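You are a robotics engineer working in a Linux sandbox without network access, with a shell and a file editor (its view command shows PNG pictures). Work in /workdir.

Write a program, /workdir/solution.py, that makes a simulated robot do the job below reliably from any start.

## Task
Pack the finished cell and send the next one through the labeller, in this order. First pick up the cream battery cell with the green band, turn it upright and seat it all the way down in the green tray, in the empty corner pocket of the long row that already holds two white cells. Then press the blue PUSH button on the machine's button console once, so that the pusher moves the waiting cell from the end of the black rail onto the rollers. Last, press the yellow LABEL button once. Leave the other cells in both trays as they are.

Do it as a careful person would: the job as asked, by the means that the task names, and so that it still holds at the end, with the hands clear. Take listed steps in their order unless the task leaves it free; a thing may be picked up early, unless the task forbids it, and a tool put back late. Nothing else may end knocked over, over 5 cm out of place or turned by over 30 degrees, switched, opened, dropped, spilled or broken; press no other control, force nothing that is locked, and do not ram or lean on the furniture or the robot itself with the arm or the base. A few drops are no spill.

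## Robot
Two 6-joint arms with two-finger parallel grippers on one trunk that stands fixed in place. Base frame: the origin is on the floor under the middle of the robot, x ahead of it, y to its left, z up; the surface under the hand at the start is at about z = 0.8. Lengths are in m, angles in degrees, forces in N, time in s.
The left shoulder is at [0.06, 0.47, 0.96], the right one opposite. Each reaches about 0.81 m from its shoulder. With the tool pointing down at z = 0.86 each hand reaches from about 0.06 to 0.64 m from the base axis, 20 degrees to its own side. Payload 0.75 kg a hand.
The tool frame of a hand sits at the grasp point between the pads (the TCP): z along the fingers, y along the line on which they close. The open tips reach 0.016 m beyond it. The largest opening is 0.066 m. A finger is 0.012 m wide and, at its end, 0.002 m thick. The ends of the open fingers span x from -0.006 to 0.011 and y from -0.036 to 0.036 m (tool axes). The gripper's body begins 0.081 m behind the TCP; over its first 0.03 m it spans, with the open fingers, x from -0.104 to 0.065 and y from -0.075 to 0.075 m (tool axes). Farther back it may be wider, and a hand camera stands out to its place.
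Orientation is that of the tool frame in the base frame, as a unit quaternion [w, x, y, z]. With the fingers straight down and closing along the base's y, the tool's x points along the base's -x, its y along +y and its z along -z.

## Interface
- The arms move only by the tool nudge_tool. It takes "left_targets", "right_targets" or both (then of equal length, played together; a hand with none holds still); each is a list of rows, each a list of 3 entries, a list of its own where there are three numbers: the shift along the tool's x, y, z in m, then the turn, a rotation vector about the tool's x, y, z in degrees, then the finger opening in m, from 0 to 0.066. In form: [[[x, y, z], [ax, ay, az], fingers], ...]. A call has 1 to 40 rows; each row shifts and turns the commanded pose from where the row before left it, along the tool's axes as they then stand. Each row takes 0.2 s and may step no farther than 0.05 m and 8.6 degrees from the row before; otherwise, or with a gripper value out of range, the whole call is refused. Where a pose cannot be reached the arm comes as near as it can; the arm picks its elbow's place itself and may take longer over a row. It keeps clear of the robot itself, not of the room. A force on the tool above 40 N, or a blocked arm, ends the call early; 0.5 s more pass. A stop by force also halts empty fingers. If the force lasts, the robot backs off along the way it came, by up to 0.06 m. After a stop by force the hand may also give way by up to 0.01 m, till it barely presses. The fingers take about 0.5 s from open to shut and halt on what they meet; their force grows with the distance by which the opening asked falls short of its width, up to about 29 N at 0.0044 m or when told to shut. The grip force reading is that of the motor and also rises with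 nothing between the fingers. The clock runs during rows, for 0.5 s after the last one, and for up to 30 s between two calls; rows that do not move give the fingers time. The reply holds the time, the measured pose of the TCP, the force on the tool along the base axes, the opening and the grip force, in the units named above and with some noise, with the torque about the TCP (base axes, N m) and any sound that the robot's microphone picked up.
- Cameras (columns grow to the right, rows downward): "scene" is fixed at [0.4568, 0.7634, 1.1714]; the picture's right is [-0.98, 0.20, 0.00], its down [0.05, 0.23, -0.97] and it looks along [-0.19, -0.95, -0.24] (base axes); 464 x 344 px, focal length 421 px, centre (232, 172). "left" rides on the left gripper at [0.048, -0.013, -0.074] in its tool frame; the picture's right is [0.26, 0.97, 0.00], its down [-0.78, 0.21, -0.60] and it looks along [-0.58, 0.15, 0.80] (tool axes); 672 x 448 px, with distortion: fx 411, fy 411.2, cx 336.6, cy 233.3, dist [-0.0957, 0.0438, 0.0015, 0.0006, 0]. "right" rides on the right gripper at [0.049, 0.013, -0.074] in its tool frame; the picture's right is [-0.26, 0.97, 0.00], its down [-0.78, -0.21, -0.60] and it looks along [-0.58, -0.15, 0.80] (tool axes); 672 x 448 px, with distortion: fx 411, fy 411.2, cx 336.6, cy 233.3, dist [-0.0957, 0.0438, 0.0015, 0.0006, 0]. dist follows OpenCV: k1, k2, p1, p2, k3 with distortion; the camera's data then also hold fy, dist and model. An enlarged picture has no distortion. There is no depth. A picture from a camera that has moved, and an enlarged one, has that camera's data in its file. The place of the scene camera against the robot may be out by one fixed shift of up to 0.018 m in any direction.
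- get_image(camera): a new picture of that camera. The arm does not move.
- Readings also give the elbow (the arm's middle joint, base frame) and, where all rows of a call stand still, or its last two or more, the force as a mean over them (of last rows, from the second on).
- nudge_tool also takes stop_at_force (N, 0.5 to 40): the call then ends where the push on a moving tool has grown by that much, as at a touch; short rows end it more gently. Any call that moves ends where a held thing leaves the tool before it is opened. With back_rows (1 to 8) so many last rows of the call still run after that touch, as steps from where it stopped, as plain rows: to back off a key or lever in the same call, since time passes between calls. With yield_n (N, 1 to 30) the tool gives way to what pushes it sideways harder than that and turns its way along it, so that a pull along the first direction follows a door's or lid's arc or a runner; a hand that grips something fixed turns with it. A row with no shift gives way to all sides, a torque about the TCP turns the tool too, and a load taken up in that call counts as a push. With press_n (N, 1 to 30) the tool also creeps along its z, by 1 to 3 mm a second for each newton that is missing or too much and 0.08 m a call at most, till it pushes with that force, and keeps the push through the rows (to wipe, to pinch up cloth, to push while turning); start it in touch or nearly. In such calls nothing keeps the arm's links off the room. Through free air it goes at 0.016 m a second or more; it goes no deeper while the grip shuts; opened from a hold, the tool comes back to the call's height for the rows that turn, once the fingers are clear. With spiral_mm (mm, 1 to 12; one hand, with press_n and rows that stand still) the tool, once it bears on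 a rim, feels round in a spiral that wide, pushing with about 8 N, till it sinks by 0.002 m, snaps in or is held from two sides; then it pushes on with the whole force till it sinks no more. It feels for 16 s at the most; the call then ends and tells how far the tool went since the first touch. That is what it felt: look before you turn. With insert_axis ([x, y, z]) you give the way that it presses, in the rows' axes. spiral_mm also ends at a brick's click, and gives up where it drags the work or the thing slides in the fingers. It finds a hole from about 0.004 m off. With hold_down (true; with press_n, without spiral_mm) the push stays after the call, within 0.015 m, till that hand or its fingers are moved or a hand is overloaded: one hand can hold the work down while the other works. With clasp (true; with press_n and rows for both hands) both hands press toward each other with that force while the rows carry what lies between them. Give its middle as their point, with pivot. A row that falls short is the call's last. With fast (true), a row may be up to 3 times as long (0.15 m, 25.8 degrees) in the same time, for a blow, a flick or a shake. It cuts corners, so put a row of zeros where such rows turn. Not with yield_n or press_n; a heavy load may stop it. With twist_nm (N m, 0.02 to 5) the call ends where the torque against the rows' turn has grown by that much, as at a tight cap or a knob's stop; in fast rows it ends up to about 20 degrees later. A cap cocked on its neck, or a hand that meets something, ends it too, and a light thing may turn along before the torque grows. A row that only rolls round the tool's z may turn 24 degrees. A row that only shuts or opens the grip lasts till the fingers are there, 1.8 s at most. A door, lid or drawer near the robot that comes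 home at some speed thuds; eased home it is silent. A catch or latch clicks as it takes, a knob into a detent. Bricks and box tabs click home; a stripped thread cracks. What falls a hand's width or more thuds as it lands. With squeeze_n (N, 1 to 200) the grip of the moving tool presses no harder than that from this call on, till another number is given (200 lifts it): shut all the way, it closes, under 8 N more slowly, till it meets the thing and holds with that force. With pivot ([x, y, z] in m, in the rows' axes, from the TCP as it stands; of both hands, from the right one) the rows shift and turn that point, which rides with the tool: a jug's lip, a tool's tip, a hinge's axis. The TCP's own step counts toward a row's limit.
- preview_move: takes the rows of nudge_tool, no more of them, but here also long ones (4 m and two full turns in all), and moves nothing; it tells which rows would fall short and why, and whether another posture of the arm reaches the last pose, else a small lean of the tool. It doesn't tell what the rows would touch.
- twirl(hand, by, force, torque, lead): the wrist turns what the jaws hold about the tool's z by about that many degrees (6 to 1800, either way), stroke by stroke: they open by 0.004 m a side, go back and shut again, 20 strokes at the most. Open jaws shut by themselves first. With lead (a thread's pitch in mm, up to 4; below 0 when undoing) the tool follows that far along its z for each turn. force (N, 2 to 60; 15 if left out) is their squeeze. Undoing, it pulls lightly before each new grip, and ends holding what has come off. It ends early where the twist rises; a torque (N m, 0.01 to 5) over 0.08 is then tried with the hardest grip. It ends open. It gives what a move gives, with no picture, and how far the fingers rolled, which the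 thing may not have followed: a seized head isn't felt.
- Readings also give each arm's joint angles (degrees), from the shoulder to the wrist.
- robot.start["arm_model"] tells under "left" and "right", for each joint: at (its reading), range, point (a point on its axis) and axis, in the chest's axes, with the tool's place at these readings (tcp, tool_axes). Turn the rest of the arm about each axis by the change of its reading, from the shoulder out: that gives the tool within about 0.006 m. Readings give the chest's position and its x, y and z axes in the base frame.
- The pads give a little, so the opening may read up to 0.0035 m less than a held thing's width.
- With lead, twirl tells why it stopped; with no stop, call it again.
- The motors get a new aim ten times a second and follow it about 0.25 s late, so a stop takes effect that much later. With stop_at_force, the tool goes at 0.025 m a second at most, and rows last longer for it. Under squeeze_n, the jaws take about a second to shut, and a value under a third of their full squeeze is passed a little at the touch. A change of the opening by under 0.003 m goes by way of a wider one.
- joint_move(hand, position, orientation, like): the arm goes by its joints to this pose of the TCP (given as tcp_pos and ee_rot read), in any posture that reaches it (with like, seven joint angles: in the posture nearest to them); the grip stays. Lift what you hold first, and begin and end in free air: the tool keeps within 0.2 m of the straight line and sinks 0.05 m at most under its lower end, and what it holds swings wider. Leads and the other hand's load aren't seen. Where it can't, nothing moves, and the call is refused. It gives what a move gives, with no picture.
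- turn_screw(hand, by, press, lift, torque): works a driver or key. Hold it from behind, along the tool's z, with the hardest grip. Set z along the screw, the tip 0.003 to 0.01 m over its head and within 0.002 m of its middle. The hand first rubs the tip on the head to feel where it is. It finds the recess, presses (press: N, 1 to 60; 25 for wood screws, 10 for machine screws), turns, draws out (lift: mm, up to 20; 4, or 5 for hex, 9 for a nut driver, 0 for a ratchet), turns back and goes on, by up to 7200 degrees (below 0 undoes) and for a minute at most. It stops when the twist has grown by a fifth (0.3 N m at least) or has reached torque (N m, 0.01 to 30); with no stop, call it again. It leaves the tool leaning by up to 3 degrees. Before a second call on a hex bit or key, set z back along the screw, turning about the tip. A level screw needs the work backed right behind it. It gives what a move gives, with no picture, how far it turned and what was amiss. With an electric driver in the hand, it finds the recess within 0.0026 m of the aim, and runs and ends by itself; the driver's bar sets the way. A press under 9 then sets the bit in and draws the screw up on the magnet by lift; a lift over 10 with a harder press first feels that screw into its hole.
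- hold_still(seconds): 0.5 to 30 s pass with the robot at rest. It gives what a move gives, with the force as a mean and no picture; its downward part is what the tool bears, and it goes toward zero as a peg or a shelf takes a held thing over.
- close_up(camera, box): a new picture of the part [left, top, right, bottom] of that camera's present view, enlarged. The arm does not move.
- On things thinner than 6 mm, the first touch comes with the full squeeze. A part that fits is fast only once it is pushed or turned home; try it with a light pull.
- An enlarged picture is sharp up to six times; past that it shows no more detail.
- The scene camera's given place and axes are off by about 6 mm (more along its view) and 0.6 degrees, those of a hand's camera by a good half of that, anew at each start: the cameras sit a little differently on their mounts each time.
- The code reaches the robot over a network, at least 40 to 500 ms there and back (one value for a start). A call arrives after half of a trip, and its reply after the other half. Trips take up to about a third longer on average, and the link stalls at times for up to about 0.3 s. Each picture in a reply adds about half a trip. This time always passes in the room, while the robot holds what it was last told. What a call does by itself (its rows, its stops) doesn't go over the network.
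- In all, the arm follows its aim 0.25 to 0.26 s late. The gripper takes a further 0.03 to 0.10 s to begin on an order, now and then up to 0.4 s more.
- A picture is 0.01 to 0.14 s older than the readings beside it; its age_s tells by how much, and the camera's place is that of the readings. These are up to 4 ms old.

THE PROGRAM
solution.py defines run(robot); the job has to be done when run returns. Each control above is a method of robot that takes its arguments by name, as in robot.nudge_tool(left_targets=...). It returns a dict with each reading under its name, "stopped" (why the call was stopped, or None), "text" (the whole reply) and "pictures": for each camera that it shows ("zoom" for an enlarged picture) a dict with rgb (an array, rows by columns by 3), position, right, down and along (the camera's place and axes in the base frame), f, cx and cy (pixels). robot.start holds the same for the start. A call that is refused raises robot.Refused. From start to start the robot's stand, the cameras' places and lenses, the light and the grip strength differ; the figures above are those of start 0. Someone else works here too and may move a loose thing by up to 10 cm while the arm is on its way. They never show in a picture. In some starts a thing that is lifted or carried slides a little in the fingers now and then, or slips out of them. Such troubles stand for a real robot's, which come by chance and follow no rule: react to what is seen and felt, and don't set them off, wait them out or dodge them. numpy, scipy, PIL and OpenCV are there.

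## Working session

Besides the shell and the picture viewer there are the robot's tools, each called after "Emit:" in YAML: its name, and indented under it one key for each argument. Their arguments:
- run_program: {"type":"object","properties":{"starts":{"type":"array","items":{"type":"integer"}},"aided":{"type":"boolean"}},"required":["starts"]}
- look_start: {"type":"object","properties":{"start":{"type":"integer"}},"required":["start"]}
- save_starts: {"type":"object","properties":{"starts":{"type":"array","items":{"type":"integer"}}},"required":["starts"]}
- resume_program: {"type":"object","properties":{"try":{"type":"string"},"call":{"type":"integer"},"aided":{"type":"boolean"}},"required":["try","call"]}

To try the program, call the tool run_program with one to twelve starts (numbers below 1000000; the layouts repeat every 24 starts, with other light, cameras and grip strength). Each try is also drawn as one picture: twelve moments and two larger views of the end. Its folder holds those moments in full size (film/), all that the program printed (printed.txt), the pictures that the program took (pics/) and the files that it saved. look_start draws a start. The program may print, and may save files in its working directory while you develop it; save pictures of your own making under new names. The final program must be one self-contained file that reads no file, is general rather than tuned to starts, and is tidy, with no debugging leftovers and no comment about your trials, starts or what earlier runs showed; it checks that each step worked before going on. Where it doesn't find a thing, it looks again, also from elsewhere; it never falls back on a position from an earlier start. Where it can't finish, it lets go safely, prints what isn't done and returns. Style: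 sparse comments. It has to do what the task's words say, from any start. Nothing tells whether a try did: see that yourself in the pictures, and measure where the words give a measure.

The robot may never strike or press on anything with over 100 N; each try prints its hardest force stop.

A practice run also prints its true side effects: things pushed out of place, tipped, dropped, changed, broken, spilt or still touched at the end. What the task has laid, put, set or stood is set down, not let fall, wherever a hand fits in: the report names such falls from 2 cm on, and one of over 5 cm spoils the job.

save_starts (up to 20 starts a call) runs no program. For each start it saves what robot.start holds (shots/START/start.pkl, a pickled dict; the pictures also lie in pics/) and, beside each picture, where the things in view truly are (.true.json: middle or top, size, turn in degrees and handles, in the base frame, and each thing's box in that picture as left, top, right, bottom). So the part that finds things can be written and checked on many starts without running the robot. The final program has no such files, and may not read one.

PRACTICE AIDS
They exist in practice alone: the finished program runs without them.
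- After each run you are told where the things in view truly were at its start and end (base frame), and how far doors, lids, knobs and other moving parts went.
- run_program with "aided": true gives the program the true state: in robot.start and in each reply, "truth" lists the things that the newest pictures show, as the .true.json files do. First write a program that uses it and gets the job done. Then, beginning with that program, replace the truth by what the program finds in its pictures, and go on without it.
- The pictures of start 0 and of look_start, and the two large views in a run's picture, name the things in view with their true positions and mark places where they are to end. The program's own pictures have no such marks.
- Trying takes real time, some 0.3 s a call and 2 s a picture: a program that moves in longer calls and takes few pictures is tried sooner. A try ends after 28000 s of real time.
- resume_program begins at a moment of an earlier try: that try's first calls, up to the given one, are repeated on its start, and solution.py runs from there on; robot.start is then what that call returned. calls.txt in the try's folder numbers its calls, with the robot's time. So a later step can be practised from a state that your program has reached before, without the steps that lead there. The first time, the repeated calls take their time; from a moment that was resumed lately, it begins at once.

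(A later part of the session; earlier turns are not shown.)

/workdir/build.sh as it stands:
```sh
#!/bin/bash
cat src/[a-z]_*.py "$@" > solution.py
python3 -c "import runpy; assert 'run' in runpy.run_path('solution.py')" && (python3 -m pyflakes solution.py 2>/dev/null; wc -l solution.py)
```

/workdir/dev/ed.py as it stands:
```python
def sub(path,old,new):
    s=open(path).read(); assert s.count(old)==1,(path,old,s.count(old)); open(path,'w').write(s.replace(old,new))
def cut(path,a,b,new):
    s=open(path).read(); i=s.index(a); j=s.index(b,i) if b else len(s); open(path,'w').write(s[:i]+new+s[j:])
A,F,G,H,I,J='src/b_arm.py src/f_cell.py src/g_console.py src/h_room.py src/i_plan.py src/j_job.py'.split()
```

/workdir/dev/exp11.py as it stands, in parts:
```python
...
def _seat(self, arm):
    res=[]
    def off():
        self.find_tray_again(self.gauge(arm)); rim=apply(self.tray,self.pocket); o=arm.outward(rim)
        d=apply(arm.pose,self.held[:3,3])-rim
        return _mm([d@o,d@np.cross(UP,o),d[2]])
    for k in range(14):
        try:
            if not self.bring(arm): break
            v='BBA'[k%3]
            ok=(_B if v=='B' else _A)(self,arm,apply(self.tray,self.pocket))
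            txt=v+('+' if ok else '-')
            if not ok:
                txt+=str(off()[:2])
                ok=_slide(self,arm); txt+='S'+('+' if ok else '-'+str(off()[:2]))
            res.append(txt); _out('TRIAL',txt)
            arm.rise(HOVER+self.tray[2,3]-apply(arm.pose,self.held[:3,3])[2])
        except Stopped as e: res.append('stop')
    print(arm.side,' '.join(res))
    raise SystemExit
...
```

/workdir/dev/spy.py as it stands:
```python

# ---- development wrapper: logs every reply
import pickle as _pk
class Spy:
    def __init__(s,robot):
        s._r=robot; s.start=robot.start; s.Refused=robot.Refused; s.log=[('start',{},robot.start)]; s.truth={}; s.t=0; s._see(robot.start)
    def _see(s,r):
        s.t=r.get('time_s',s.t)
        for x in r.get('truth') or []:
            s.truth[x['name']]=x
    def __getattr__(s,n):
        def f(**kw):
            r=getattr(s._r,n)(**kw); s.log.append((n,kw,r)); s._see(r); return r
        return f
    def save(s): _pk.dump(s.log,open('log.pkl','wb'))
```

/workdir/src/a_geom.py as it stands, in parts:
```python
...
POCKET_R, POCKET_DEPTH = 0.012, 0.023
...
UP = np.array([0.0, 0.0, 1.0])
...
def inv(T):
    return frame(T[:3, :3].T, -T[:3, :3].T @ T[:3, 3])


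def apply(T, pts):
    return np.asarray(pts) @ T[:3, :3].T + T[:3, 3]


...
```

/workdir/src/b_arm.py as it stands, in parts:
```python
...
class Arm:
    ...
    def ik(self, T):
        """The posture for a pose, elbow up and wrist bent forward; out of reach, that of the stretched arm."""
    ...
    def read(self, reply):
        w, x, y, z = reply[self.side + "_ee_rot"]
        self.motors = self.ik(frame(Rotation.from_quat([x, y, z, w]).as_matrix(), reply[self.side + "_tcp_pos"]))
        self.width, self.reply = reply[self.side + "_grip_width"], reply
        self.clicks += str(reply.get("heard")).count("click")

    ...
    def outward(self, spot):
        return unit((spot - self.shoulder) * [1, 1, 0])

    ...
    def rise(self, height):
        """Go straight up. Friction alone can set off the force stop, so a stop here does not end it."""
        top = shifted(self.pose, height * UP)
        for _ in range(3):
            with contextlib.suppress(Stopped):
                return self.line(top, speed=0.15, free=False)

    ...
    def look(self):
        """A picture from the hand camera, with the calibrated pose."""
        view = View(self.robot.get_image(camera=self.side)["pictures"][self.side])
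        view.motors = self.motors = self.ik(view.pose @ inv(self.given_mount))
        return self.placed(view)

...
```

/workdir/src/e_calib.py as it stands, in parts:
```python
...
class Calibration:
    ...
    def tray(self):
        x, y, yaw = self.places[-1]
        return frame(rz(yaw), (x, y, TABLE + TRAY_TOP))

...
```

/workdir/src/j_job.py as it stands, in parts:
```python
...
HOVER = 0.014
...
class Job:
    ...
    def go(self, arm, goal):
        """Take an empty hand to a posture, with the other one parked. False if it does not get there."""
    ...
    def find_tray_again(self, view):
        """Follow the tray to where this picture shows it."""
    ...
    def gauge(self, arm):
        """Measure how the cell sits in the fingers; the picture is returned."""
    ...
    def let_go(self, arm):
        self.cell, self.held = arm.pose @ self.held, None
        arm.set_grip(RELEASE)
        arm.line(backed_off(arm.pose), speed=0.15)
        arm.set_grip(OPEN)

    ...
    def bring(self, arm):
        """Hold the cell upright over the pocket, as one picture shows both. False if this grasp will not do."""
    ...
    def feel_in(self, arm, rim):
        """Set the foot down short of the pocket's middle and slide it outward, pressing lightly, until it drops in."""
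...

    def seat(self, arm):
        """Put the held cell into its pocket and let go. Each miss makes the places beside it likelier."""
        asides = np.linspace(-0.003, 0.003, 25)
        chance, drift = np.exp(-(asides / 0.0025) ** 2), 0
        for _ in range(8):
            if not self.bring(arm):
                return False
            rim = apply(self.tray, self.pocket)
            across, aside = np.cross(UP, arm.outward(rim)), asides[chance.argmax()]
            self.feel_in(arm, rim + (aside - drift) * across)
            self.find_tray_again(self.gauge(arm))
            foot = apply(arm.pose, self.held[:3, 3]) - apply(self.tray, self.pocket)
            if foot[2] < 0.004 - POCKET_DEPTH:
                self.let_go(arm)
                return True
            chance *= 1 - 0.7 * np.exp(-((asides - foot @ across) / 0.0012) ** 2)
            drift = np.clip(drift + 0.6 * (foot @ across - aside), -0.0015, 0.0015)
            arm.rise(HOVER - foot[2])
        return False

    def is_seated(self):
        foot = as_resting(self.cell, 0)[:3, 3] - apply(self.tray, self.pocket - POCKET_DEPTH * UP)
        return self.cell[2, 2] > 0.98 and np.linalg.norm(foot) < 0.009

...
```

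```bash
cd /workdir && python3 - <<'E'
exec(open('dev/ed.py').read())
sub(A,"        view.motors = self.motors = self.ik(view.pose @ inv(self.given_mount))\n","        view.motors = self.motors\n")
E
sed -i 's/for k in range(14):/for k in range(12):/; s/v=.BBA.\[k%3\]/v="BA"[k%2]/' dev/exp11.py && ./build.sh dev/spy.py dev/trace.py dev/exp11.py
```

```text
1475 solution.py
```

Emit:
run_program:
  starts: [12,14,16,19]
  aided: true

```text
start 12: the program ran to its end; ended at 347 s after 184 calls; force stops 0; side effects: done cell is still touched; picture: runs/034_start12/film.png
truly, at the start (base frame, m): labelled cell middle [0.38, 0.095, 0.811], turned 0.0 degrees; green finished tray pocket two top [0.371, -0.033, 0.803], turned -180.0 degrees; blue push button middle [0.517, -0.069, 0.857], slid to -0.0 (shut 0.0, open 0.003); yellow label button middle [0.517, -0.109, 0.857], slid to -0.0 (shut 0.0, open 0.003); stock cell middle [0.371, -0.147, 0.838], turned -90.0 degrees; stock cell middle [0.409, -0.147, 0.838], turned -90.0 degrees; red emergency stop middle [0.517, -0.242, 0.877], slid to 0.0 (shut 0.0, open 0.006); stock cell middle [0.371, -0.109, 0.838], turned -90.0 degrees; black reset button middle [0.517, -0.189, 0.857], slid to -0.0 (shut 0.0, open 0.003); green cycle button middle [0.517, -0.149, 0.857], slid to -0.0 (shut 0.0, open 0.003); green finished tray middle [0.39, -0.09, 0.813], turned -180.0 degrees; red main switch middle [0.571, -0.242, 0.862], turned to 90.0 degrees (shut 0.0, open 90.0); white feed button middle [0.517, -0.029, 0.857], slid to -0.0 (shut 0.0, open 0.003); new cell middle [0.519, 0.053, 0.838], turned -61.0 degrees; new cell middle [0.519, 0.091, 0.838], turned -99.0 degrees; new cell middle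 [0.519, 0.129, 0.838], turned 94.0 degrees
truly, at the end (base frame, m): labelled cell middle [0.368, -0.039, 0.874], turned 89.0 degrees; green finished tray pocket two top [0.369, -0.038, 0.803], turned -179.0 degrees; blue push button middle [0.517, -0.069, 0.857], slid to -0.0 (shut 0.0, open 0.003); yellow label button middle [0.517, -0.109, 0.857], slid to -0.0 (shut 0.0, open 0.003); stock cell middle [0.371, -0.114, 0.838], turned -89.0 degrees; green finished tray middle [0.389, -0.095, 0.813], turned -179.0 degrees; stock cell middle [0.371, -0.152, 0.838], turned -89.0 degrees; stock cell middle [0.409, -0.152, 0.838], turned -89.0 degrees; white feed button middle [0.517, -0.029, 0.857], slid to -0.0 (shut 0.0, open 0.003); new cell middle [0.519, 0.053, 0.838], turned -61.0 degrees; green cycle button middle [0.517, -0.149, 0.857], slid to -0.0 (shut 0.0, open 0.003); new cell middle [0.519, 0.091, 0.838], turned -99.0 degrees; purple returned cell middle [0.557, 0.053, 0.838], turned -20.0 degrees; black reset button middle [0.517, -0.189, 0.857], slid to -0.0 (shut 0.0, open 0.003); new cell middle [0.519, 0.129, 0.838], turned 94.0 degrees; blue returned cell middle [0.557, 0.091, 0.838], turned -70.0 degrees
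truly, parts that move: blue push button slides from 0 (shut) to 3 (open) mm: -0 at the start, -0 to -0 on the way, -0 at the end; yellow label button slides from 0 (shut) to 3 (open) mm: -0 at the start, -0 to -0 on the way, -0 at the end; red emergency stop slides from 0 (shut) to 6 (open) mm: 0 at the start, 0 to 0 on the way, 0 at the end; black reset button slides from 0 (shut) to 3 (open) mm: -0 at the start, -0 to -0 on the way, -0 at the end; green cycle button slides from 0 (shut) to 3 (open) mm: -0 at the start, -0 to -0 on the way, -0 at the end; red main switch turns from 0 (shut) to 90 (open) degrees: 90 at the start, 90 to 90 on the way, 90 at the end; white feed button slides from 0 (shut) to 3 (open) mm: -0 at the start, -0 to -0 on the way, -0 at the end; tester contact pin slides from 0 (shut) to 4 (open) mm: -0 at the start, -0 to -0 on the way, -0 at the end
right B+ A+ B+ A+ B+ A+ B+ A+ B+ A-[ 1.6 -0. ]S+ B+ A+
cpu 23 heard [] {'pick': 1, 'feel_in': 0, 'lay_down': 0, 'recover': 0, 'back_away': 0, 'EXC': 0}

start 14: the program ran to its end; ended at 405 s after 183 calls; force stops 0; side effects: done cell is still touched; picture: runs/034_start14/film.png
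truly, at the start (base frame, m): labelled cell middle [0.38, 0.095, 0.811], turned 0.0 degrees; green finished tray pocket two top [0.371, -0.033, 0.803], turned -180.0 degrees; blue push button middle [0.517, -0.069, 0.857], slid to -0.0 (shut 0.0, open 0.003); yellow label button middle [0.517, -0.109, 0.857], slid to -0.0 (shut 0.0, open 0.003); stock cell middle [0.371, -0.147, 0.838], turned -90.0 degrees; stock cell middle [0.371, -0.109, 0.838], turned -90.0 degrees; stock cell middle [0.409, -0.147, 0.838], turned -90.0 degrees; green finished tray middle [0.39, -0.09, 0.813], turned -180.0 degrees; red emergency stop middle [0.517, -0.242, 0.877], slid to 0.0 (shut 0.0, open 0.006); green cycle button middle [0.517, -0.149, 0.857], slid to -0.0 (shut 0.0, open 0.003); black reset button middle [0.517, -0.189, 0.857], slid to -0.0 (shut 0.0, open 0.003); white feed button middle [0.517, -0.029, 0.857], slid to -0.0 (shut 0.0, open 0.003); new cell middle [0.519, 0.091, 0.838], turned -99.0 degrees; new cell middle [0.519, 0.129, 0.838], turned 94.0 degrees; new cell middle [0.519, 0.053, 0.838], turned -61.0 degrees; red main switch middle [0.571, -0.242, 0.862], turned to 90.0 degrees (shut 0.0, open 90.0)
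truly, at the end (base frame, m): labelled cell middle [0.366, -0.036, 0.874], turned 100.0 degrees; green finished tray pocket two top [0.366, -0.035, 0.803], turned -178.0 degrees; blue push button middle [0.517, -0.069, 0.857], slid to -0.0 (shut 0.0, open 0.003); yellow label button middle [0.517, -0.109, 0.857], slid to -0.0 (shut 0.0, open 0.003); stock cell middle [0.369, -0.111, 0.838], turned -88.0 degrees; green finished tray middle [0.387, -0.092, 0.813], turned -178.0 degrees; stock cell middle [0.37, -0.149, 0.838], turned -88.0 degrees; stock cell middle [0.408, -0.148, 0.838], turned -88.0 degrees; white feed button middle [0.517, -0.029, 0.857], slid to -0.0 (shut 0.0, open 0.003); new cell middle [0.519, 0.053, 0.838], turned -61.0 degrees; green cycle button middle [0.517, -0.149, 0.857], slid to -0.0 (shut 0.0, open 0.003); new cell middle [0.519, 0.091, 0.838], turned -99.0 degrees; purple returned cell middle [0.557, 0.053, 0.838], turned -20.0 degrees; black reset button middle [0.517, -0.189, 0.857], slid to -0.0 (shut 0.0, open 0.003); new cell middle [0.519, 0.129, 0.838], turned 94.0 degrees; blue returned cell middle [0.557, 0.091, 0.838], turned -70.0 degrees
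truly, parts that move: blue push button slides from 0 (shut) to 3 (open) mm: -0 at the start, -0 to -0 on the way, -0 at the end; yellow label button slides from 0 (shut) to 3 (open) mm: -0 at the start, -0 to -0 on the way, -0 at the end; red emergency stop slides from 0 (shut) to 6 (open) mm: 0 at the start, 0 to 0 on the way, 0 at the end; green cycle button slides from 0 (shut) to 3 (open) mm: -0 at the start, -0 to -0 on the way, -0 at the end; black reset button slides from 0 (shut) to 3 (open) mm: -0 at the start, -0 to -0 on the way, -0 at the end; white feed button slides from 0 (shut) to 3 (open) mm: -0 at the start, -0 to -0 on the way, -0 at the end; red main switch turns from 0 (shut) to 90 (open) degrees: 90 at the start, 90 to 90 on the way, 90 at the end; red tester probe slides from 0 (shut) to 13 (open) mm: 0 at the start, 0 to 0 on the way, 0 at the end
right B-[1.5 0.3]S+ A+ B+ A+ B+ A+ B+ A+ B+ A+ B+ A+
cpu 26 heard [] {'pick': 1, 'feel_in': 0, 'lay_down': 0, 'recover': 0, 'back_away': 0, 'EXC': 0}

start 16: the program ran to its end; ended at 336 s after 179 calls; force stops 0; side effects: done cell is still touched; picture: runs/034_start16/film.png
truly, at the start (base frame, m): labelled cell middle [0.38, 0.095, 0.811], turned 0.0 degrees; green finished tray pocket two top [0.371, -0.033, 0.803], turned 180.0 degrees; blue push button middle [0.517, -0.069, 0.857], slid to -0.0 (shut 0.0, open 0.003); yellow label button middle [0.517, -0.109, 0.857], slid to -0.0 (shut 0.0, open 0.003); stock cell middle [0.371, -0.109, 0.838], turned -90.0 degrees; stock cell middle [0.371, -0.147, 0.838], turned -90.0 degrees; stock cell middle [0.409, -0.147, 0.838], turned -90.0 degrees; green finished tray middle [0.39, -0.09, 0.813], turned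 180.0 degrees; green cycle button middle [0.517, -0.149, 0.857], slid to -0.0 (shut 0.0, open 0.003); white feed button middle [0.517, -0.029, 0.857], slid to -0.0 (shut 0.0, open 0.003); new cell middle [0.519, 0.053, 0.838], turned -61.0 degrees; new cell middle [0.519, 0.091, 0.838], turned -99.0 degrees; black reset button middle [0.517, -0.189, 0.857], slid to -0.0 (shut 0.0, open 0.003); red emergency stop middle [0.517, -0.242, 0.877], slid to 0.0 (shut 0.0, open 0.006); new cell middle [0.519, 0.129, 0.838], turned 94.0 degrees; new cell middle [0.519, 0.167, 0.838], turned -111.0 degrees
truly, at the end (base frame, m): labelled cell middle [0.368, -0.037, 0.875], turned 90.0 degrees; green finished tray pocket two top [0.367, -0.037, 0.803], turned -178.0 degrees; blue push button middle [0.517, -0.069, 0.857], slid to -0.0 (shut 0.0, open 0.003); yellow label button middle [0.517, -0.109, 0.857], slid to -0.0 (shut 0.0, open 0.003); stock cell middle [0.37, -0.113, 0.838], turned -88.0 degrees; green finished tray middle [0.388, -0.093, 0.813], turned -178.0 degrees; stock cell middle [0.371, -0.151, 0.838], turned -88.0 degrees; stock cell middle [0.409, -0.15, 0.838], turned -88.0 degrees; white feed button middle [0.517, -0.029, 0.857], slid to -0.0 (shut 0.0, open 0.003); new cell middle [0.519, 0.053, 0.838], turned -61.0 degrees; green cycle button middle [0.517, -0.149, 0.857], slid to -0.0 (shut 0.0, open 0.003); new cell middle [0.519, 0.091, 0.838], turned -99.0 degrees; purple returned cell middle [0.557, 0.053, 0.838], turned -20.0 degrees; black reset button middle [0.517, -0.189, 0.857], slid to -0.0 (shut 0.0, open 0.003); blue returned cell middle [0.557, 0.091, 0.838], turned -70.0 degrees; black infeed tray middle [0.538, 0.11, 0.813], turned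 -90.0 degrees
truly, parts that move: blue push button slides from 0 (shut) to 3 (open) mm: -0 at the start, -0 to -0 on the way, -0 at the end; yellow label button slides from 0 (shut) to 3 (open) mm: -0 at the start, -0 to -0 on the way, -0 at the end; green cycle button slides from 0 (shut) to 3 (open) mm: -0 at the start, -0 to -0 on the way, -0 at the end; white feed button slides from 0 (shut) to 3 (open) mm: -0 at the start, -0 to -0 on the way, -0 at the end; black reset button slides from 0 (shut) to 3 (open) mm: -0 at the start, -0 to -0 on the way, -0 at the end; red emergency stop slides from 0 (shut) to 6 (open) mm: 0 at the start, 0 to 0 on the way, 0 at the end; red main switch turns from 0 (shut) to 90 (open) degrees: 90 at the start, 90 to 90 on the way, 90 at the end
right B+ A+ B+ A+ B+ A+ B+ A+ B+ A+ B+ A+
cpu 23 heard [] {'pick': 1, 'feel_in': 0, 'lay_down': 0, 'recover': 0, 'back_away': 0, 'EXC': 0}

start 19: the program ran to its end; ended at 366 s after 186 calls; force stops 0; side effects: done cell is still touched; picture: runs/034_start19/film.png
truly, at the start (base frame, m): labelled cell middle [0.38, 0.145, 0.811], turned 0.0 degrees; green finished tray pocket two top [0.371, 0.017, 0.803], turned 180.0 degrees; blue push button middle [0.517, -0.019, 0.857], slid to -0.0 (shut 0.0, open 0.003); yellow label button middle [0.517, -0.059, 0.857], slid to -0.0 (shut 0.0, open 0.003); stock cell middle [0.371, -0.097, 0.838], turned -90.0 degrees; stock cell middle [0.371, -0.059, 0.838], turned -90.0 degrees; stock cell middle [0.409, -0.097, 0.838], turned -90.0 degrees; green finished tray middle [0.39, -0.04, 0.813], turned 180.0 degrees; green cycle button middle [0.517, -0.099, 0.857], slid to -0.0 (shut 0.0, open 0.003);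 red emergency stop middle [0.517, -0.192, 0.877], slid to 0.0 (shut 0.0, open 0.006); black reset button middle [0.517, -0.139, 0.857], slid to -0.0 (shut 0.0, open 0.003); white feed button middle [0.517, 0.021, 0.857], slid to -0.0 (shut 0.0, open 0.003); new cell middle [0.519, 0.103, 0.838], turned -61.0 degrees; new cell middle [0.519, 0.141, 0.838], turned -99.0 degrees; new cell middle [0.519, 0.179, 0.838], turned 94.0 degrees; new cell middle [0.519, 0.217, 0.838], turned -111.0 degrees
truly, at the end (base frame, m): labelled cell middle [0.368, 0.015, 0.875], turned 139.0 degrees; green finished tray pocket two top [0.369, 0.016, 0.803], turned -179.0 degrees; blue push button middle [0.517, -0.019, 0.857], slid to -0.0 (shut 0.0, open 0.003); yellow label button middle [0.517, -0.059, 0.857], slid to -0.0 (shut 0.0, open 0.003); stock cell middle [0.37, -0.06, 0.838], turned -89.0 degrees; green finished tray middle [0.389, -0.041, 0.813], turned -179.0 degrees; stock cell middle [0.371, -0.098, 0.838], turned -89.0 degrees; stock cell middle [0.409, -0.097, 0.838], turned -89.0 degrees; white feed button middle [0.517, 0.021, 0.857], slid to -0.0 (shut 0.0, open 0.003); new cell middle [0.519, 0.103, 0.838], turned -61.0 degrees; green cycle button middle [0.517, -0.099, 0.857], slid to -0.0 (shut 0.0, open 0.003); new cell middle [0.519, 0.141, 0.838], turned -99.0 degrees; black reset button middle [0.517, -0.139, 0.857], slid to -0.0 (shut 0.0, open 0.003); purple returned cell middle [0.557, 0.103, 0.838], turned -20.0 degrees; black infeed tray middle [0.538, 0.16, 0.813], turned -90.0 degrees; red emergency stop middle [0.517, -0.192, 0.877], slid to 0.0 (shut 0.0, open 0.006)
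truly, parts that move: blue push button slides from 0 (shut) to 3 (open) mm: -0 at the start, -0 to -0 on the way, -0 at the end; yellow label button slides from 0 (shut) to 3 (open) mm: -0 at the start, -0 to -0 on the way, -0 at the end; green cycle button slides from 0 (shut) to 3 (open) mm: -0 at the start, -0 to -0 on the way, -0 at the end; red emergency stop slides from 0 (shut) to 6 (open) mm: 0 at the start, 0 to 0 on the way, 0 at the end; black reset button slides from 0 (shut) to 3 (open) mm: -0 at the start, -0 to -0 on the way, -0 at the end; white feed button slides from 0 (shut) to 3 (open) mm: -0 at the start, -0 to -0 on the way, -0 at the end; red main switch turns from 0 (shut) to 90 (open) degrees: 90 at the start, 90 to 90 on the way, 90 at the end
right B+ A+ B-[0.2 0.2]S+ A+ B+ A+ B-[ 0.  -0.8]S-[0.4 0.5] A+ B-[0.  0.4]S+ A+ B+ A+
cpu 27 heard [] {'pick': 1, 'feel_in': 0, 'lay_down': 0, 'recover': 0, 'back_away': 0, 'EXC': 0}
```

```bash
cd /workdir && python3 - <<'E'
exec(open('dev/ed.py').read())
cut(J,'    def seat(self, arm):','    def is_seated(self):','''    def seat(self, arm):
        """Put the held cell into its pocket and let go. False if it would not go in."""
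        for aside in (0, 0, 0.0012, -0.0012, 0, 0.0024, -0.0024):
            if not self.bring(arm):
                return False
            rim = apply(self.tray, self.pocket)
            self.feel_in(arm, rim + aside * np.cross(UP, arm.outward(rim)))
            self.find_tray_again(self.gauge(arm))
            height = apply(arm.pose, self.held[:3, 3])[2] - self.tray[2, 3]
            if height < 0.004 - POCKET_DEPTH:
                self.let_go(arm)
                return True
            arm.rise(HOVER - height)
        return False

''')
E
./build.sh dev/spy.py dev/trace.py; grep -vE "note_c|gauge|find_tray" runs/031_start15/trace.txt | awk '/ step_down /{printf "%s ", substr($0,index($0,"["));next}{print ""; print}' | grep -v '^$' | cut -c1-330 | sed -n 3,6p
```

```text
1422 solution.py
41 t136 bring True [39. 30. 97. 73. 49. 70.] foot-rim [-1.7  0.7 13. ] tilt [ 0.2 -0.3] ([0.37, 0.018, 0.874], 18.0, 0)
[ 2.2  1.  10.8] [-1.  -0.3  5.9] [-0.5 -0.5  4.7] [-0.7 -0.6  1. ] [-0.2 -0.4 -0.7] [ 0.3 -0.5  0.3] [-0.3 -0.2 -2.9] [-1.3 -0.6 -7.1] [-0.8 -0.8 10.3] [-0.6 -1.2  4.5] [ 0.4 -1.1  0.6] [ 2.  -0.9  0.4] 
53 t159 feel_in  foot-rim [  0.4  -2.1 -22.6] tilt [0.5 0.1] ([0.371, 0.016, 0.838], 18.0, 1)
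57 t164 bring True [40. 31. 97. 75. 48. 67.] foot-rim [ 1.8 -2.3 10.6] tilt [-0.8  0.1] ([0.372, 0.015, 0.871], 18.0, 1)
```

Emit:
run_program:
  starts: [20,21,22,23,5,6,7,8]
  aided: true

```text
start 20: the program ran to its end; ended at 228 s after 90 calls; force stops 0; side effects: none; picture: runs/035_start20/film.png
truly, at the start (base frame, m): labelled cell middle [0.38, 0.095, 0.811], turned 0.0 degrees; green finished tray pocket two top [0.371, -0.033, 0.803], turned 180.0 degrees; blue push button middle [0.517, -0.069, 0.857], slid to -0.0 (shut 0.0, open 0.003); yellow label button middle [0.517, -0.109, 0.857], slid to -0.0 (shut 0.0, open 0.003); stock cell middle [0.371, -0.147, 0.838], turned -90.0 degrees; stock cell middle [0.371, -0.109, 0.838], turned -90.0 degrees; stock cell middle [0.409, -0.147, 0.838], turned -90.0 degrees; green finished tray middle [0.39, -0.09, 0.813], turned 180.0 degrees; red emergency stop middle [0.517, -0.242, 0.877], slid to 0.0 (shut 0.0, open 0.006); green cycle button middle [0.517, -0.149, 0.857], slid to -0.0 (shut 0.0, open 0.003); black reset button middle [0.517, -0.189, 0.857], slid to -0.0 (shut 0.0, open 0.003); new cell middle [0.519, 0.091, 0.838], turned -99.0 degrees; new cell middle [0.519, 0.129, 0.838], turned 94.0 degrees; new cell middle [0.519, 0.053, 0.838], turned -61.0 degrees; new cell middle [0.519, 0.167, 0.838], turned -111.0 degrees; white feed button middle [0.517, -0.029, 0.857], slid to -0.0 (shut 0.0, open 0.003)
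truly, at the end (base frame, m): labelled cell middle [0.372, -0.032, 0.838], turned 90.0 degrees; green finished tray pocket two top [0.371, -0.033, 0.803], turned 180.0 degrees; blue push button middle [0.517, -0.069, 0.857], slid to -0.0 (shut 0.0, open 0.003); yellow label button middle [0.517, -0.109, 0.857], slid to -0.0 (shut 0.0, open 0.003); stock cell middle [0.371, -0.147, 0.838], turned -90.0 degrees; stock cell middle [0.409, -0.147, 0.838], turned -90.0 degrees; stock cell middle [0.371, -0.109, 0.838], turned -90.0 degrees; red emergency stop middle [0.517, -0.242, 0.877], slid to 0.0 (shut 0.0, open 0.006); black reset button middle [0.517, -0.189, 0.857], slid to -0.0 (shut 0.0, open 0.003); green finished tray middle [0.39, -0.09, 0.813], turned 180.0 degrees; green cycle button middle [0.517, -0.149, 0.857], slid to -0.0 (shut 0.0, open 0.003); red main switch middle [0.571, -0.242, 0.862], turned to 90.0 degrees (shut 0.0, open 90.0)
truly, parts that move: blue push button slides from 0 (shut) to 3 (open) mm: -0 at the start, -0 to 3 on the way, -0 at the end; yellow label button slides from 0 (shut) to 3 (open) mm: -0 at the start, -0 to 3 on the way, -0 at the end; red emergency stop slides from 0 (shut) to 6 (open) mm: 0 at the start, 0 to 0 on the way, 0 at the end; green cycle button slides from 0 (shut) to 3 (open) mm: -0 at the start, -0 to -0 on the way, -0 at the end; black reset button slides from 0 (shut) to 3 (open) mm: -0 at the start, -0 to -0 on the way, -0 at the end; white feed button slides from 0 (shut) to 3 (open) mm: -0 at the start, -0 to -0 on the way, -0 at the end; red main switch turns from 0 (shut) to 90 (open) degrees: 90 at the start, 90 to 90 on the way, 90 at the end; tester contact pin slides from 0 (shut) to 4 (open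) mm: -0 at the start, -0 to -0 on the way, -0 at the end
cpu 18 heard [(68, 'click'), (86, 'click')] {'pick': 1, 'feel_in': 1, 'lay_down': 0, 'recover': 0, 'back_away': 0, 'EXC': 0}

start 21: the program ran to its end; ended at 249 s after 89 calls; force stops 0; side effects: none; picture: runs/035_start21/film.png
truly, at the start (base frame, m): labelled cell middle [0.38, 0.145, 0.811], turned 0.0 degrees; green finished tray pocket two top [0.371, 0.017, 0.803], turned -180.0 degrees; blue push button middle [0.517, -0.019, 0.857], slid to -0.0 (shut 0.0, open 0.003); yellow label button middle [0.517, -0.059, 0.857], slid to -0.0 (shut 0.0, open 0.003); stock cell middle [0.371, -0.097, 0.838], turned -90.0 degrees; stock cell middle [0.371, -0.059, 0.838], turned -90.0 degrees; stock cell middle [0.409, -0.097, 0.838], turned -90.0 degrees; green finished tray middle [0.39, -0.04, 0.813], turned -180.0 degrees; new cell middle [0.519, 0.179, 0.838], turned 94.0 degrees; new cell middle [0.519, 0.141, 0.838], turned -99.0 degrees; new cell middle [0.519, 0.217, 0.838], turned -110.0 degrees; new cell middle [0.519, 0.103, 0.838], turned -61.0 degrees; red emergency stop middle [0.517, -0.192, 0.877], slid to 0.0 (shut 0.0, open 0.006); black reset button middle [0.517, -0.139, 0.857], slid to -0.0 (shut 0.0, open 0.003); green cycle button middle [0.517, -0.099, 0.857], slid to -0.0 (shut 0.0, open 0.003); white feed button middle [0.517, 0.021, 0.857], slid to -0.0 (shut 0.0, open 0.003)
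truly, at the end (base frame, m): labelled cell middle [0.37, 0.016, 0.838], turned 19.0 degrees; green finished tray pocket two top [0.37, 0.017, 0.803], turned -179.0 degrees; blue push button middle [0.517, -0.019, 0.857], slid to -0.0 (shut 0.0, open 0.003); yellow label button middle [0.517, -0.059, 0.857], slid to -0.0 (shut 0.0, open 0.003); stock cell middle [0.371, -0.097, 0.838], turned -89.0 degrees; red emergency stop middle [0.517, -0.192, 0.877], slid to 0.0 (shut 0.0, open 0.006); stock cell middle [0.409, -0.096, 0.838], turned -90.0 degrees; stock cell middle [0.37, -0.059, 0.838], turned -89.0 degrees; new cell middle [0.519, 0.217, 0.838], turned -110.0 degrees; cleaning brush middle [0.52, -0.42, 0.817], turned -96.0 degrees; black reset button middle [0.517, -0.139, 0.857], slid to -0.0 (shut 0.0, open 0.003); new cell middle [0.519, 0.179, 0.838], turned 94.0 degrees
truly, parts that move: blue push button slides from 0 (shut) to 3 (open) mm: -0 at the start, -0 to 3 on the way, -0 at the end; yellow label button slides from 0 (shut) to 3 (open) mm: -0 at the start, -0 to 3 on the way, -0 at the end; red emergency stop slides from 0 (shut) to 6 (open) mm: 0 at the start, 0 to 0 on the way, 0 at the end; black reset button slides from 0 (shut) to 3 (open) mm: -0 at the start, -0 to -0 on the way, -0 at the end; green cycle button slides from 0 (shut) to 3 (open) mm: -0 at the start, -0 to -0 on the way, -0 at the end; white feed button slides from 0 (shut) to 3 (open) mm: -0 at the start, -0 to -0 on the way, -0 at the end; red main switch turns from 0 (shut) to 90 (open) degrees: 90 at the start, 90 to 90 on the way, 90 at the end
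cpu 19 heard [(70, 'click'), (85, 'click')] {'pick': 1, 'feel_in': 1, 'lay_down': 0, 'recover': 0, 'back_away': 0, 'EXC': 0}

start 22: the program ran to its end; ended at 277 s after 121 calls; force stops 0; side effects: none; picture: runs/035_start22/film.png
truly, at the start (base frame, m): labelled cell middle [0.38, 0.095, 0.811], turned 0.0 degrees; green finished tray pocket two top [0.371, -0.033, 0.803], turned 180.0 degrees; blue push button middle [0.517, -0.069, 0.857], slid to -0.0 (shut 0.0, open 0.003); yellow label button middle [0.517, -0.109, 0.857], slid to -0.0 (shut 0.0, open 0.003); stock cell middle [0.371, -0.147, 0.838], turned -90.0 degrees; stock cell middle [0.371, -0.109, 0.838], turned -90.0 degrees; stock cell middle [0.409, -0.147, 0.838], turned -90.0 degrees; green finished tray middle [0.39, -0.09, 0.813], turned 180.0 degrees; red emergency stop middle [0.517, -0.242, 0.877], slid to 0.0 (shut 0.0, open 0.006); black reset button middle [0.517, -0.189, 0.857], slid to -0.0 (shut 0.0, open 0.003); green cycle button middle [0.517, -0.149, 0.857], slid to -0.0 (shut 0.0, open 0.003); white feed button middle [0.517, -0.029, 0.857], slid to -0.0 (shut 0.0, open 0.003); red main switch middle [0.571, -0.242, 0.862], turned to 90.0 degrees (shut 0.0, open 90.0); new cell middle [0.519, 0.091, 0.838], turned -99.0 degrees; new cell middle [0.519, 0.129, 0.838], turned 94.0 degrees; new cell middle [0.519, 0.053, 0.838], turned -61.0 degrees
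truly, at the end (base frame, m): labelled cell middle [0.371, -0.032, 0.838], turned 91.0 degrees; green finished tray pocket two top [0.371, -0.033, 0.803], turned -180.0 degrees; blue push button middle [0.517, -0.069, 0.857], slid to -0.0 (shut 0.0, open 0.003); yellow label button middle [0.517, -0.109, 0.857], slid to -0.0 (shut 0.0, open 0.003); stock cell middle [0.371, -0.147, 0.838], turned -90.0 degrees; stock cell middle [0.409, -0.147, 0.838], turned -90.0 degrees; red emergency stop middle [0.517, -0.242, 0.877], slid to 0.0 (shut 0.0, open 0.006); stock cell middle [0.371, -0.109, 0.838], turned -90.0 degrees; black reset button middle [0.517, -0.189, 0.857], slid to -0.0 (shut 0.0, open 0.003); green finished tray middle [0.39, -0.09, 0.813], turned -180.0 degrees; green cycle button middle [0.517, -0.149, 0.857], slid to -0.0 (shut 0.0, open 0.003); red main switch middle [0.571, -0.242, 0.862], turned to 90.0 degrees (shut 0.0, open 90.0); cleaning brush middle [0.52, -0.47, 0.817], turned -96.0 degrees
truly, parts that move: blue push button slides from 0 (shut) to 3 (open) mm: -0 at the start, -0 to 3 on the way, -0 at the end; yellow label button slides from 0 (shut) to 3 (open) mm: -0 at the start, -0 to 3 on the way, -0 at the end; red emergency stop slides from 0 (shut) to 6 (open) mm: 0 at the start, 0 to 0 on the way, 0 at the end; black reset button slides from 0 (shut) to 3 (open) mm: -0 at the start, -0 to -0 on the way, -0 at the end; green cycle button slides from 0 (shut) to 3 (open) mm: -0 at the start, -0 to -0 on the way, -0 at the end; white feed button slides from 0 (shut) to 3 (open) mm: -0 at the start, -0 to -0 on the way, -0 at the end; red main switch turns from 0 (shut) to 90 (open) degrees: 90 at the start, 90 to 90 on the way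, 90 at the end
cpu 23 heard [(105, 'click'), (117, 'click')] {'pick': 1, 'feel_in': 3, 'lay_down': 0, 'recover': 0, 'back_away': 0, 'EXC': 0}

start 23: the program ran to its end; ended at 213 s after 85 calls; force stops 0; side effects: none; picture: runs/035_start23/film.png
truly, at the start (base frame, m): labelled cell middle [0.38, 0.095, 0.811], turned 0.0 degrees; green finished tray pocket two top [0.371, -0.033, 0.803], turned -180.0 degrees; blue push button middle [0.517, -0.069, 0.857], slid to -0.0 (shut 0.0, open 0.003); yellow label button middle [0.517, -0.109, 0.857], slid to -0.0 (shut 0.0, open 0.003); stock cell middle [0.371, -0.147, 0.838], turned -90.0 degrees; stock cell middle [0.409, -0.147, 0.838], turned -90.0 degrees; red emergency stop middle [0.517, -0.242, 0.877], slid to 0.0 (shut 0.0, open 0.006); stock cell middle [0.371, -0.109, 0.838], turned -90.0 degrees; black reset button middle [0.517, -0.189, 0.857], slid to -0.0 (shut 0.0, open 0.003); green cycle button middle [0.517, -0.149, 0.857], slid to -0.0 (shut 0.0, open 0.003); green finished tray middle [0.39, -0.09, 0.813], turned -180.0 degrees; red main switch middle [0.571, -0.242, 0.862], turned to 90.0 degrees (shut 0.0, open 90.0); new cell middle [0.519, 0.091, 0.838], turned -99.0 degrees; new cell middle [0.519, 0.053, 0.838], turned -61.0 degrees; new cell middle [0.519, 0.129, 0.838], turned 94.0 degrees; white feed button middle [0.517, -0.029, 0.857], slid to -0.0 (shut 0.0, open 0.003)
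truly, at the end (base frame, m): labelled cell middle [0.372, -0.032, 0.838], turned 90.0 degrees; green finished tray pocket two top [0.371, -0.033, 0.803], turned -180.0 degrees; blue push button middle [0.517, -0.069, 0.857], slid to -0.0 (shut 0.0, open 0.003); yellow label button middle [0.517, -0.109, 0.857], slid to -0.0 (shut 0.0, open 0.003); stock cell middle [0.371, -0.147, 0.838], turned -90.0 degrees; stock cell middle [0.409, -0.147, 0.838], turned -90.0 degrees; stock cell middle [0.371, -0.109, 0.838], turned -90.0 degrees; red tester probe middle [0.522, 0.38, 0.856], slid to 0.0 (shut 0.0, open 0.013); red emergency stop middle [0.517, -0.242, 0.877], slid to 0.0 (shut 0.0, open 0.006); black reset button middle [0.517, -0.189, 0.857], slid to -0.0 (shut 0.0, open 0.003); green finished tray middle [0.39, -0.09, 0.813], turned -180.0 degrees; green cycle button middle [0.517, -0.149, 0.857], slid to -0.0 (shut 0.0, open 0.003); new cell middle [0.519, 0.167, 0.838], turned -110.0 degrees; red main switch middle [0.571, -0.242, 0.862], turned to 90.0 degrees (shut 0.0, open 90.0)
truly, parts that move: blue push button slides from 0 (shut) to 3 (open) mm: -0 at the start, -0 to 3 on the way, -0 at the end; yellow label button slides from 0 (shut) to 3 (open) mm: -0 at the start, -0 to 3 on the way, -0 at the end; red emergency stop slides from 0 (shut) to 6 (open) mm: 0 at the start, 0 to 0 on the way, 0 at the end; black reset button slides from 0 (shut) to 3 (open) mm: -0 at the start, -0 to -0 on the way, -0 at the end; green cycle button slides from 0 (shut) to 3 (open) mm: -0 at the start, -0 to -0 on the way, -0 at the end; red main switch turns from 0 (shut) to 90 (open) degrees: 90 at the start, 90 to 90 on the way, 90 at the end; white feed button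 slides from 0 (shut) to 3 (open) mm: -0 at the start, -0 to -0 on the way, -0 at the end; red tester probe slides from 0 (shut) to 13 (open) mm: 0 at the start, 0 to 0 on the way, 0 at the end
cpu 17 heard [(65, 'click'), (81, 'click')] {'pick': 1, 'feel_in': 1, 'lay_down': 0, 'recover': 0, 'back_away': 0, 'EXC': 0}

start 5: the program ran to its end; ended at 269 s after 89 calls; force stops 0; side effects: none; picture: runs/035_start5/film.png
truly, at the start (base frame, m): labelled cell middle [0.38, 0.095, 0.811], turned 0.0 degrees; green finished tray pocket two top [0.371, -0.033, 0.803], turned -180.0 degrees; blue push button middle [0.517, -0.069, 0.857], slid to -0.0 (shut 0.0, open 0.003); yellow label button middle [0.517, -0.109, 0.857], slid to -0.0 (shut 0.0, open 0.003); stock cell middle [0.371, -0.147, 0.838], turned -90.0 degrees; red emergency stop middle [0.517, -0.242, 0.877], slid to 0.0 (shut 0.0, open 0.006); stock cell middle [0.409, -0.147, 0.838], turned -90.0 degrees; stock cell middle [0.371, -0.109, 0.838], turned -90.0 degrees; black reset button middle [0.517, -0.189, 0.857], slid to -0.0 (shut 0.0, open 0.003); green cycle button middle [0.517, -0.149, 0.857], slid to -0.0 (shut 0.0, open 0.003); green finished tray middle [0.39, -0.09, 0.813], turned -180.0 degrees; red main switch middle [0.571, -0.242, 0.862], turned to 90.0 degrees (shut 0.0, open 90.0); white feed button middle [0.517, -0.029, 0.857], slid to -0.0 (shut 0.0, open 0.003); new cell middle [0.519, 0.053, 0.838], turned -61.0 degrees; new cell middle [0.519, 0.091, 0.838], turned -99.0 degrees; new cell middle [0.519, 0.129, 0.838], turned 94.0 degrees
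truly, at the end (base frame, m): labelled cell middle [0.372, -0.032, 0.838], turned 88.0 degrees; green finished tray pocket two top [0.371, -0.033, 0.803], turned -180.0 degrees; blue push button middle [0.517, -0.069, 0.857], slid to -0.0 (shut 0.0, open 0.003); yellow label button middle [0.517, -0.109, 0.857], slid to -0.0 (shut 0.0, open 0.003); stock cell middle [0.371, -0.147, 0.838], turned -90.0 degrees; stock cell middle [0.409, -0.147, 0.838], turned -90.0 degrees; stock cell middle [0.371, -0.109, 0.838], turned -90.0 degrees; red emergency stop middle [0.517, -0.242, 0.877], slid to 0.0 (shut 0.0, open 0.006); black reset button middle [0.517, -0.189, 0.857], slid to -0.0 (shut 0.0, open 0.003); green finished tray middle [0.39, -0.09, 0.813], turned -180.0 degrees; green cycle button middle [0.517, -0.149, 0.857], slid to -0.0 (shut 0.0, open 0.003); red main switch middle [0.571, -0.242, 0.862], turned to 90.0 degrees (shut 0.0, open 90.0); new cell middle [0.519, 0.167, 0.838], turned -110.0 degrees; cleaning brush middle [0.52, -0.47, 0.817], turned -96.0 degrees
truly, parts that move: blue push button slides from 0 (shut) to 3 (open) mm: -0 at the start, -0 to 3 on the way, -0 at the end; yellow label button slides from 0 (shut) to 3 (open) mm: -0 at the start, -0 to 3 on the way, -0 at the end; red emergency stop slides from 0 (shut) to 6 (open) mm: 0 at the start, 0 to 0 on the way, 0 at the end; black reset button slides from 0 (shut) to 3 (open) mm: -0 at the start, -0 to -0 on the way, -0 at the end; green cycle button slides from 0 (shut) to 3 (open) mm: -0 at the start, -0 to -0 on the way, -0 at the end; red main switch turns from 0 (shut) to 90 (open) degrees: 90 at the start, 90 to 90 on the way, 90 at the end; white feed button slides from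 0 (shut) to 3 (open) mm: -0 at the start, -0 to -0 on the way, -0 at the end
cpu 18 heard [(70, 'click'), (85, 'click')] {'pick': 1, 'feel_in': 1, 'lay_down': 0, 'recover': 0, 'back_away': 0, 'EXC': 0}

start 6: the program ran to its end; ended at 242 s after 86 calls; force stops 0; side effects: none; picture: runs/035_start6/film.png
truly, at the start (base frame, m): labelled cell middle [0.38, 0.195, 0.811], turned 0.0 degrees; green finished tray pocket two top [0.371, 0.067, 0.803], turned 180.0 degrees; blue push button middle [0.517, 0.031, 0.857], slid to -0.0 (shut 0.0, open 0.003); yellow label button middle [0.517, -0.009, 0.857], slid to -0.0 (shut 0.0, open 0.003); stock cell middle [0.371, -0.047, 0.838], turned -90.0 degrees; stock cell middle [0.371, -0.009, 0.838], turned -90.0 degrees; stock cell middle [0.409, -0.047, 0.838], turned -90.0 degrees; green finished tray middle [0.39, 0.01, 0.813], turned 180.0 degrees; red emergency stop middle [0.517, -0.142, 0.877], slid to 0.0 (shut 0.0, open 0.006); new cell middle [0.519, 0.191, 0.838], turned -99.0 degrees; new cell middle [0.519, 0.153, 0.838], turned -61.0 degrees; new cell middle [0.519, 0.229, 0.838], turned 94.0 degrees; black reset button middle [0.517, -0.089, 0.857], slid to -0.0 (shut 0.0, open 0.003); green cycle button middle [0.517, -0.049, 0.857], slid to -0.0 (shut 0.0, open 0.003); new cell middle [0.519, 0.267, 0.838], turned -111.0 degrees; blue returned cell middle [0.557, 0.191, 0.838], turned -70.0 degrees
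truly, at the end (base frame, m): labelled cell middle [0.372, 0.066, 0.838], turned 30.0 degrees; green finished tray pocket two top [0.371, 0.067, 0.803], turned -180.0 degrees; blue push button middle [0.517, 0.031, 0.857], slid to -0.0 (shut 0.0, open 0.003); yellow label button middle [0.517, -0.009, 0.857], slid to -0.0 (shut 0.0, open 0.003); new cell middle [0.519, 0.267, 0.838], turned -111.0 degrees; new cell middle [0.519, 0.229, 0.838], turned 94.0 degrees; red tester probe middle [0.522, 0.48, 0.856], slid to 0.0 (shut 0.0, open 0.013); cleaning brush middle [0.52, -0.37, 0.817], turned -96.0 degrees; new cell middle [0.519, 0.191, 0.838], turned -99.0 degrees; red emergency stop middle [0.517, -0.142, 0.877], slid to 0.0 (shut 0.0, open 0.006); stock cell middle [0.371, -0.047, 0.838], turned -90.0 degrees; new cell middle [0.557, 0.267, 0.838], turned 129.0 degrees; new cell middle [0.519, 0.153, 0.838], turned -61.0 degrees
truly, parts that move: blue push button slides from 0 (shut) to 3 (open) mm: -0 at the start, -0 to 3 on the way, -0 at the end; yellow label button slides from 0 (shut) to 3 (open) mm: -0 at the start, -0 to 3 on the way, -0 at the end; red emergency stop slides from 0 (shut) to 6 (open) mm: 0 at the start, 0 to 0 on the way, 0 at the end; black reset button slides from 0 (shut) to 3 (open) mm: -0 at the start, -0 to -0 on the way, -0 at the end; green cycle button slides from 0 (shut) to 3 (open) mm: -0 at the start, -0 to -0 on the way, -0 at the end; red main switch turns from 0 (shut) to 90 (open) degrees: 90 at the start, 90 to 90 on the way, 90 at the end; red tester probe slides from 0 (shut) to 13 (open) mm: 0 at the start, 0 to 0 on the way, 0 at the end; white feed button slides from 0 (shut) to 3 (open) mm: -0 at the start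, -0 to -0 on the way, -0 at the end
cpu 19 heard [(68, 'click'), (82, 'click')] {'pick': 1, 'feel_in': 1, 'lay_down': 0, 'recover': 0, 'back_away': 0, 'EXC': 0}

start 7: the program ran to its end; ended at 227 s after 84 calls; force stops 0; side effects: none; picture: runs/035_start7/film.png
truly, at the start (base frame, m): labelled cell middle [0.38, 0.145, 0.811], turned 0.0 degrees; green finished tray pocket two top [0.371, 0.017, 0.803], turned 180.0 degrees; blue push button middle [0.517, -0.019, 0.857], slid to -0.0 (shut 0.0, open 0.003); yellow label button middle [0.517, -0.059, 0.857], slid to -0.0 (shut 0.0, open 0.003); stock cell middle [0.371, -0.097, 0.838], turned -90.0 degrees; stock cell middle [0.371, -0.059, 0.838], turned -90.0 degrees; stock cell middle [0.409, -0.097, 0.838], turned -90.0 degrees; green finished tray middle [0.39, -0.04, 0.813], turned 180.0 degrees; red emergency stop middle [0.517, -0.192, 0.877], slid to 0.0 (shut 0.0, open 0.006); green cycle button middle [0.517, -0.099, 0.857], slid to -0.0 (shut 0.0, open 0.003); black reset button middle [0.517, -0.139, 0.857], slid to -0.0 (shut 0.0, open 0.003); white feed button middle [0.517, 0.021, 0.857], slid to -0.0 (shut 0.0, open 0.003); new cell middle [0.519, 0.103, 0.838], turned -61.0 degrees; new cell middle [0.519, 0.141, 0.838], turned -99.0 degrees; new cell middle [0.519, 0.179, 0.838], turned 94.0 degrees; new cell middle [0.519, 0.217, 0.838], turned -111.0 degrees
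truly, at the end (base frame, m): labelled cell middle [0.372, 0.017, 0.838], turned 19.0 degrees; green finished tray pocket two top [0.371, 0.017, 0.803], turned 180.0 degrees; blue push button middle [0.517, -0.019, 0.857], slid to -0.0 (shut 0.0, open 0.003); yellow label button middle [0.517, -0.059, 0.857], slid to -0.0 (shut 0.0, open 0.003); stock cell middle [0.371, -0.097, 0.838], turned -90.0 degrees; red emergency stop middle [0.517, -0.192, 0.877], slid to 0.0 (shut 0.0, open 0.006); stock cell middle [0.409, -0.097, 0.838], turned -90.0 degrees; stock cell middle [0.371, -0.059, 0.838], turned -90.0 degrees; cleaning brush middle [0.52, -0.42, 0.817], turned -96.0 degrees; new cell middle [0.519, 0.217, 0.838], turned -111.0 degrees; black reset button middle [0.517, -0.139, 0.857], slid to -0.0 (shut 0.0, open 0.003); new cell middle [0.519, 0.179, 0.838], turned 94.0 degrees
truly, parts that move: blue push button slides from 0 (shut) to 3 (open) mm: -0 at the start, -0 to 3 on the way, -0 at the end; yellow label button slides from 0 (shut) to 3 (open) mm: -0 at the start, -0 to 3 on the way, -0 at the end; red emergency stop slides from 0 (shut) to 6 (open) mm: 0 at the start, 0 to 0 on the way, 0 at the end; green cycle button slides from 0 (shut) to 3 (open) mm: -0 at the start, -0 to -0 on the way, -0 at the end; black reset button slides from 0 (shut) to 3 (open) mm: -0 at the start, -0 to -0 on the way, -0 at the end; white feed button slides from 0 (shut) to 3 (open) mm: -0 at the start, -0 to -0 on the way, -0 at the end; red main switch turns from 0 (shut) to 90 (open) degrees: 90 at the start, 90 to 90 on the way, 90 at the end; red tester probe slides from 0 (shut) to 13 (open) mm: 0 at the start, 0 to 0 on the way, 0 at the end
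cpu 18 heard [(65, 'click'), (80, 'click')] {'pick': 1, 'feel_in': 1, 'lay_down': 0, 'recover': 0, 'back_away': 0, 'EXC': 0}

start 8: the program ran to its end; ended at 272 s after 91 calls; force stops 0; side effects: none; picture: runs/035_start8/film.png
truly, at the start (base frame, m): labelled cell middle [0.38, 0.095, 0.811], turned 0.0 degrees; green finished tray pocket two top [0.371, -0.033, 0.803], turned -180.0 degrees; blue push button middle [0.517, -0.069, 0.857], slid to -0.0 (shut 0.0, open 0.003); yellow label button middle [0.517, -0.109, 0.857], slid to -0.0 (shut 0.0, open 0.003); stock cell middle [0.371, -0.147, 0.838], turned -90.0 degrees; red emergency stop middle [0.517, -0.242, 0.877], slid to 0.0 (shut 0.0, open 0.006); stock cell middle [0.409, -0.147, 0.838], turned -90.0 degrees; stock cell middle [0.371, -0.109, 0.838], turned -90.0 degrees; black reset button middle [0.517, -0.189, 0.857], slid to -0.0 (shut 0.0, open 0.003); green cycle button middle [0.517, -0.149, 0.857], slid to -0.0 (shut 0.0, open 0.003); green finished tray middle [0.39, -0.09, 0.813], turned -180.0 degrees; red main switch middle [0.571, -0.242, 0.862], turned to 90.0 degrees (shut 0.0, open 90.0); white feed button middle [0.517, -0.029, 0.857], slid to -0.0 (shut 0.0, open 0.003); new cell middle [0.519, 0.091, 0.838], turned -99.0 degrees; new cell middle [0.519, 0.129, 0.838], turned 94.0 degrees; new cell middle [0.519, 0.053, 0.838], turned -61.0 degrees
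truly, at the end (base frame, m): labelled cell middle [0.372, -0.033, 0.838], turned 90.0 degrees; green finished tray pocket two top [0.37, -0.033, 0.803], turned -180.0 degrees; blue push button middle [0.517, -0.069, 0.857], slid to -0.0 (shut 0.0, open 0.003); yellow label button middle [0.517, -0.109, 0.857], slid to -0.0 (shut 0.0, open 0.003); stock cell middle [0.371, -0.147, 0.838], turned -90.0 degrees; stock cell middle [0.409, -0.147, 0.838], turned -90.0 degrees; red emergency stop middle [0.517, -0.242, 0.877], slid to 0.0 (shut 0.0, open 0.006); stock cell middle [0.371, -0.109, 0.838], turned -90.0 degrees; black reset button middle [0.517, -0.189, 0.857], slid to -0.0 (shut 0.0, open 0.003); green finished tray middle [0.39, -0.09, 0.813], turned -180.0 degrees; green cycle button middle [0.517, -0.149, 0.857], slid to -0.0 (shut 0.0, open 0.003); red main switch middle [0.571, -0.242, 0.862], turned to 90.0 degrees (shut 0.0, open 90.0); new cell middle [0.519, 0.167, 0.838], turned -110.0 degrees
truly, parts that move: blue push button slides from 0 (shut) to 3 (open) mm: -0 at the start, -0 to 3 on the way, -0 at the end; yellow label button slides from 0 (shut) to 3 (open) mm: -0 at the start, -0 to 3 on the way, -0 at the end; red emergency stop slides from 0 (shut) to 6 (open) mm: 0 at the start, 0 to 0 on the way, 0 at the end; black reset button slides from 0 (shut) to 3 (open) mm: -0 at the start, -0 to -0 on the way, -0 at the end; green cycle button slides from 0 (shut) to 3 (open) mm: -0 at the start, -0 to -0 on the way, -0 at the end; red main switch turns from 0 (shut) to 90 (open) degrees: 90 at the start, 90 to 90 on the way, 90 at the end; white feed button slides from 0 (shut) to 3 (open) mm: -0 at the start, -0 to -0 on the way, -0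 at the end; tester contact pin slides from 0 (shut) to 4 (open) mm: -0 at the start, -0 to -0 on the way, -0 at the end
cpu 18 heard [(72, 'click'), (87, 'click')] {'pick': 1, 'feel_in': 1, 'lay_down': 0, 'recover': 0, 'back_away': 0, 'EXC': 0}
```

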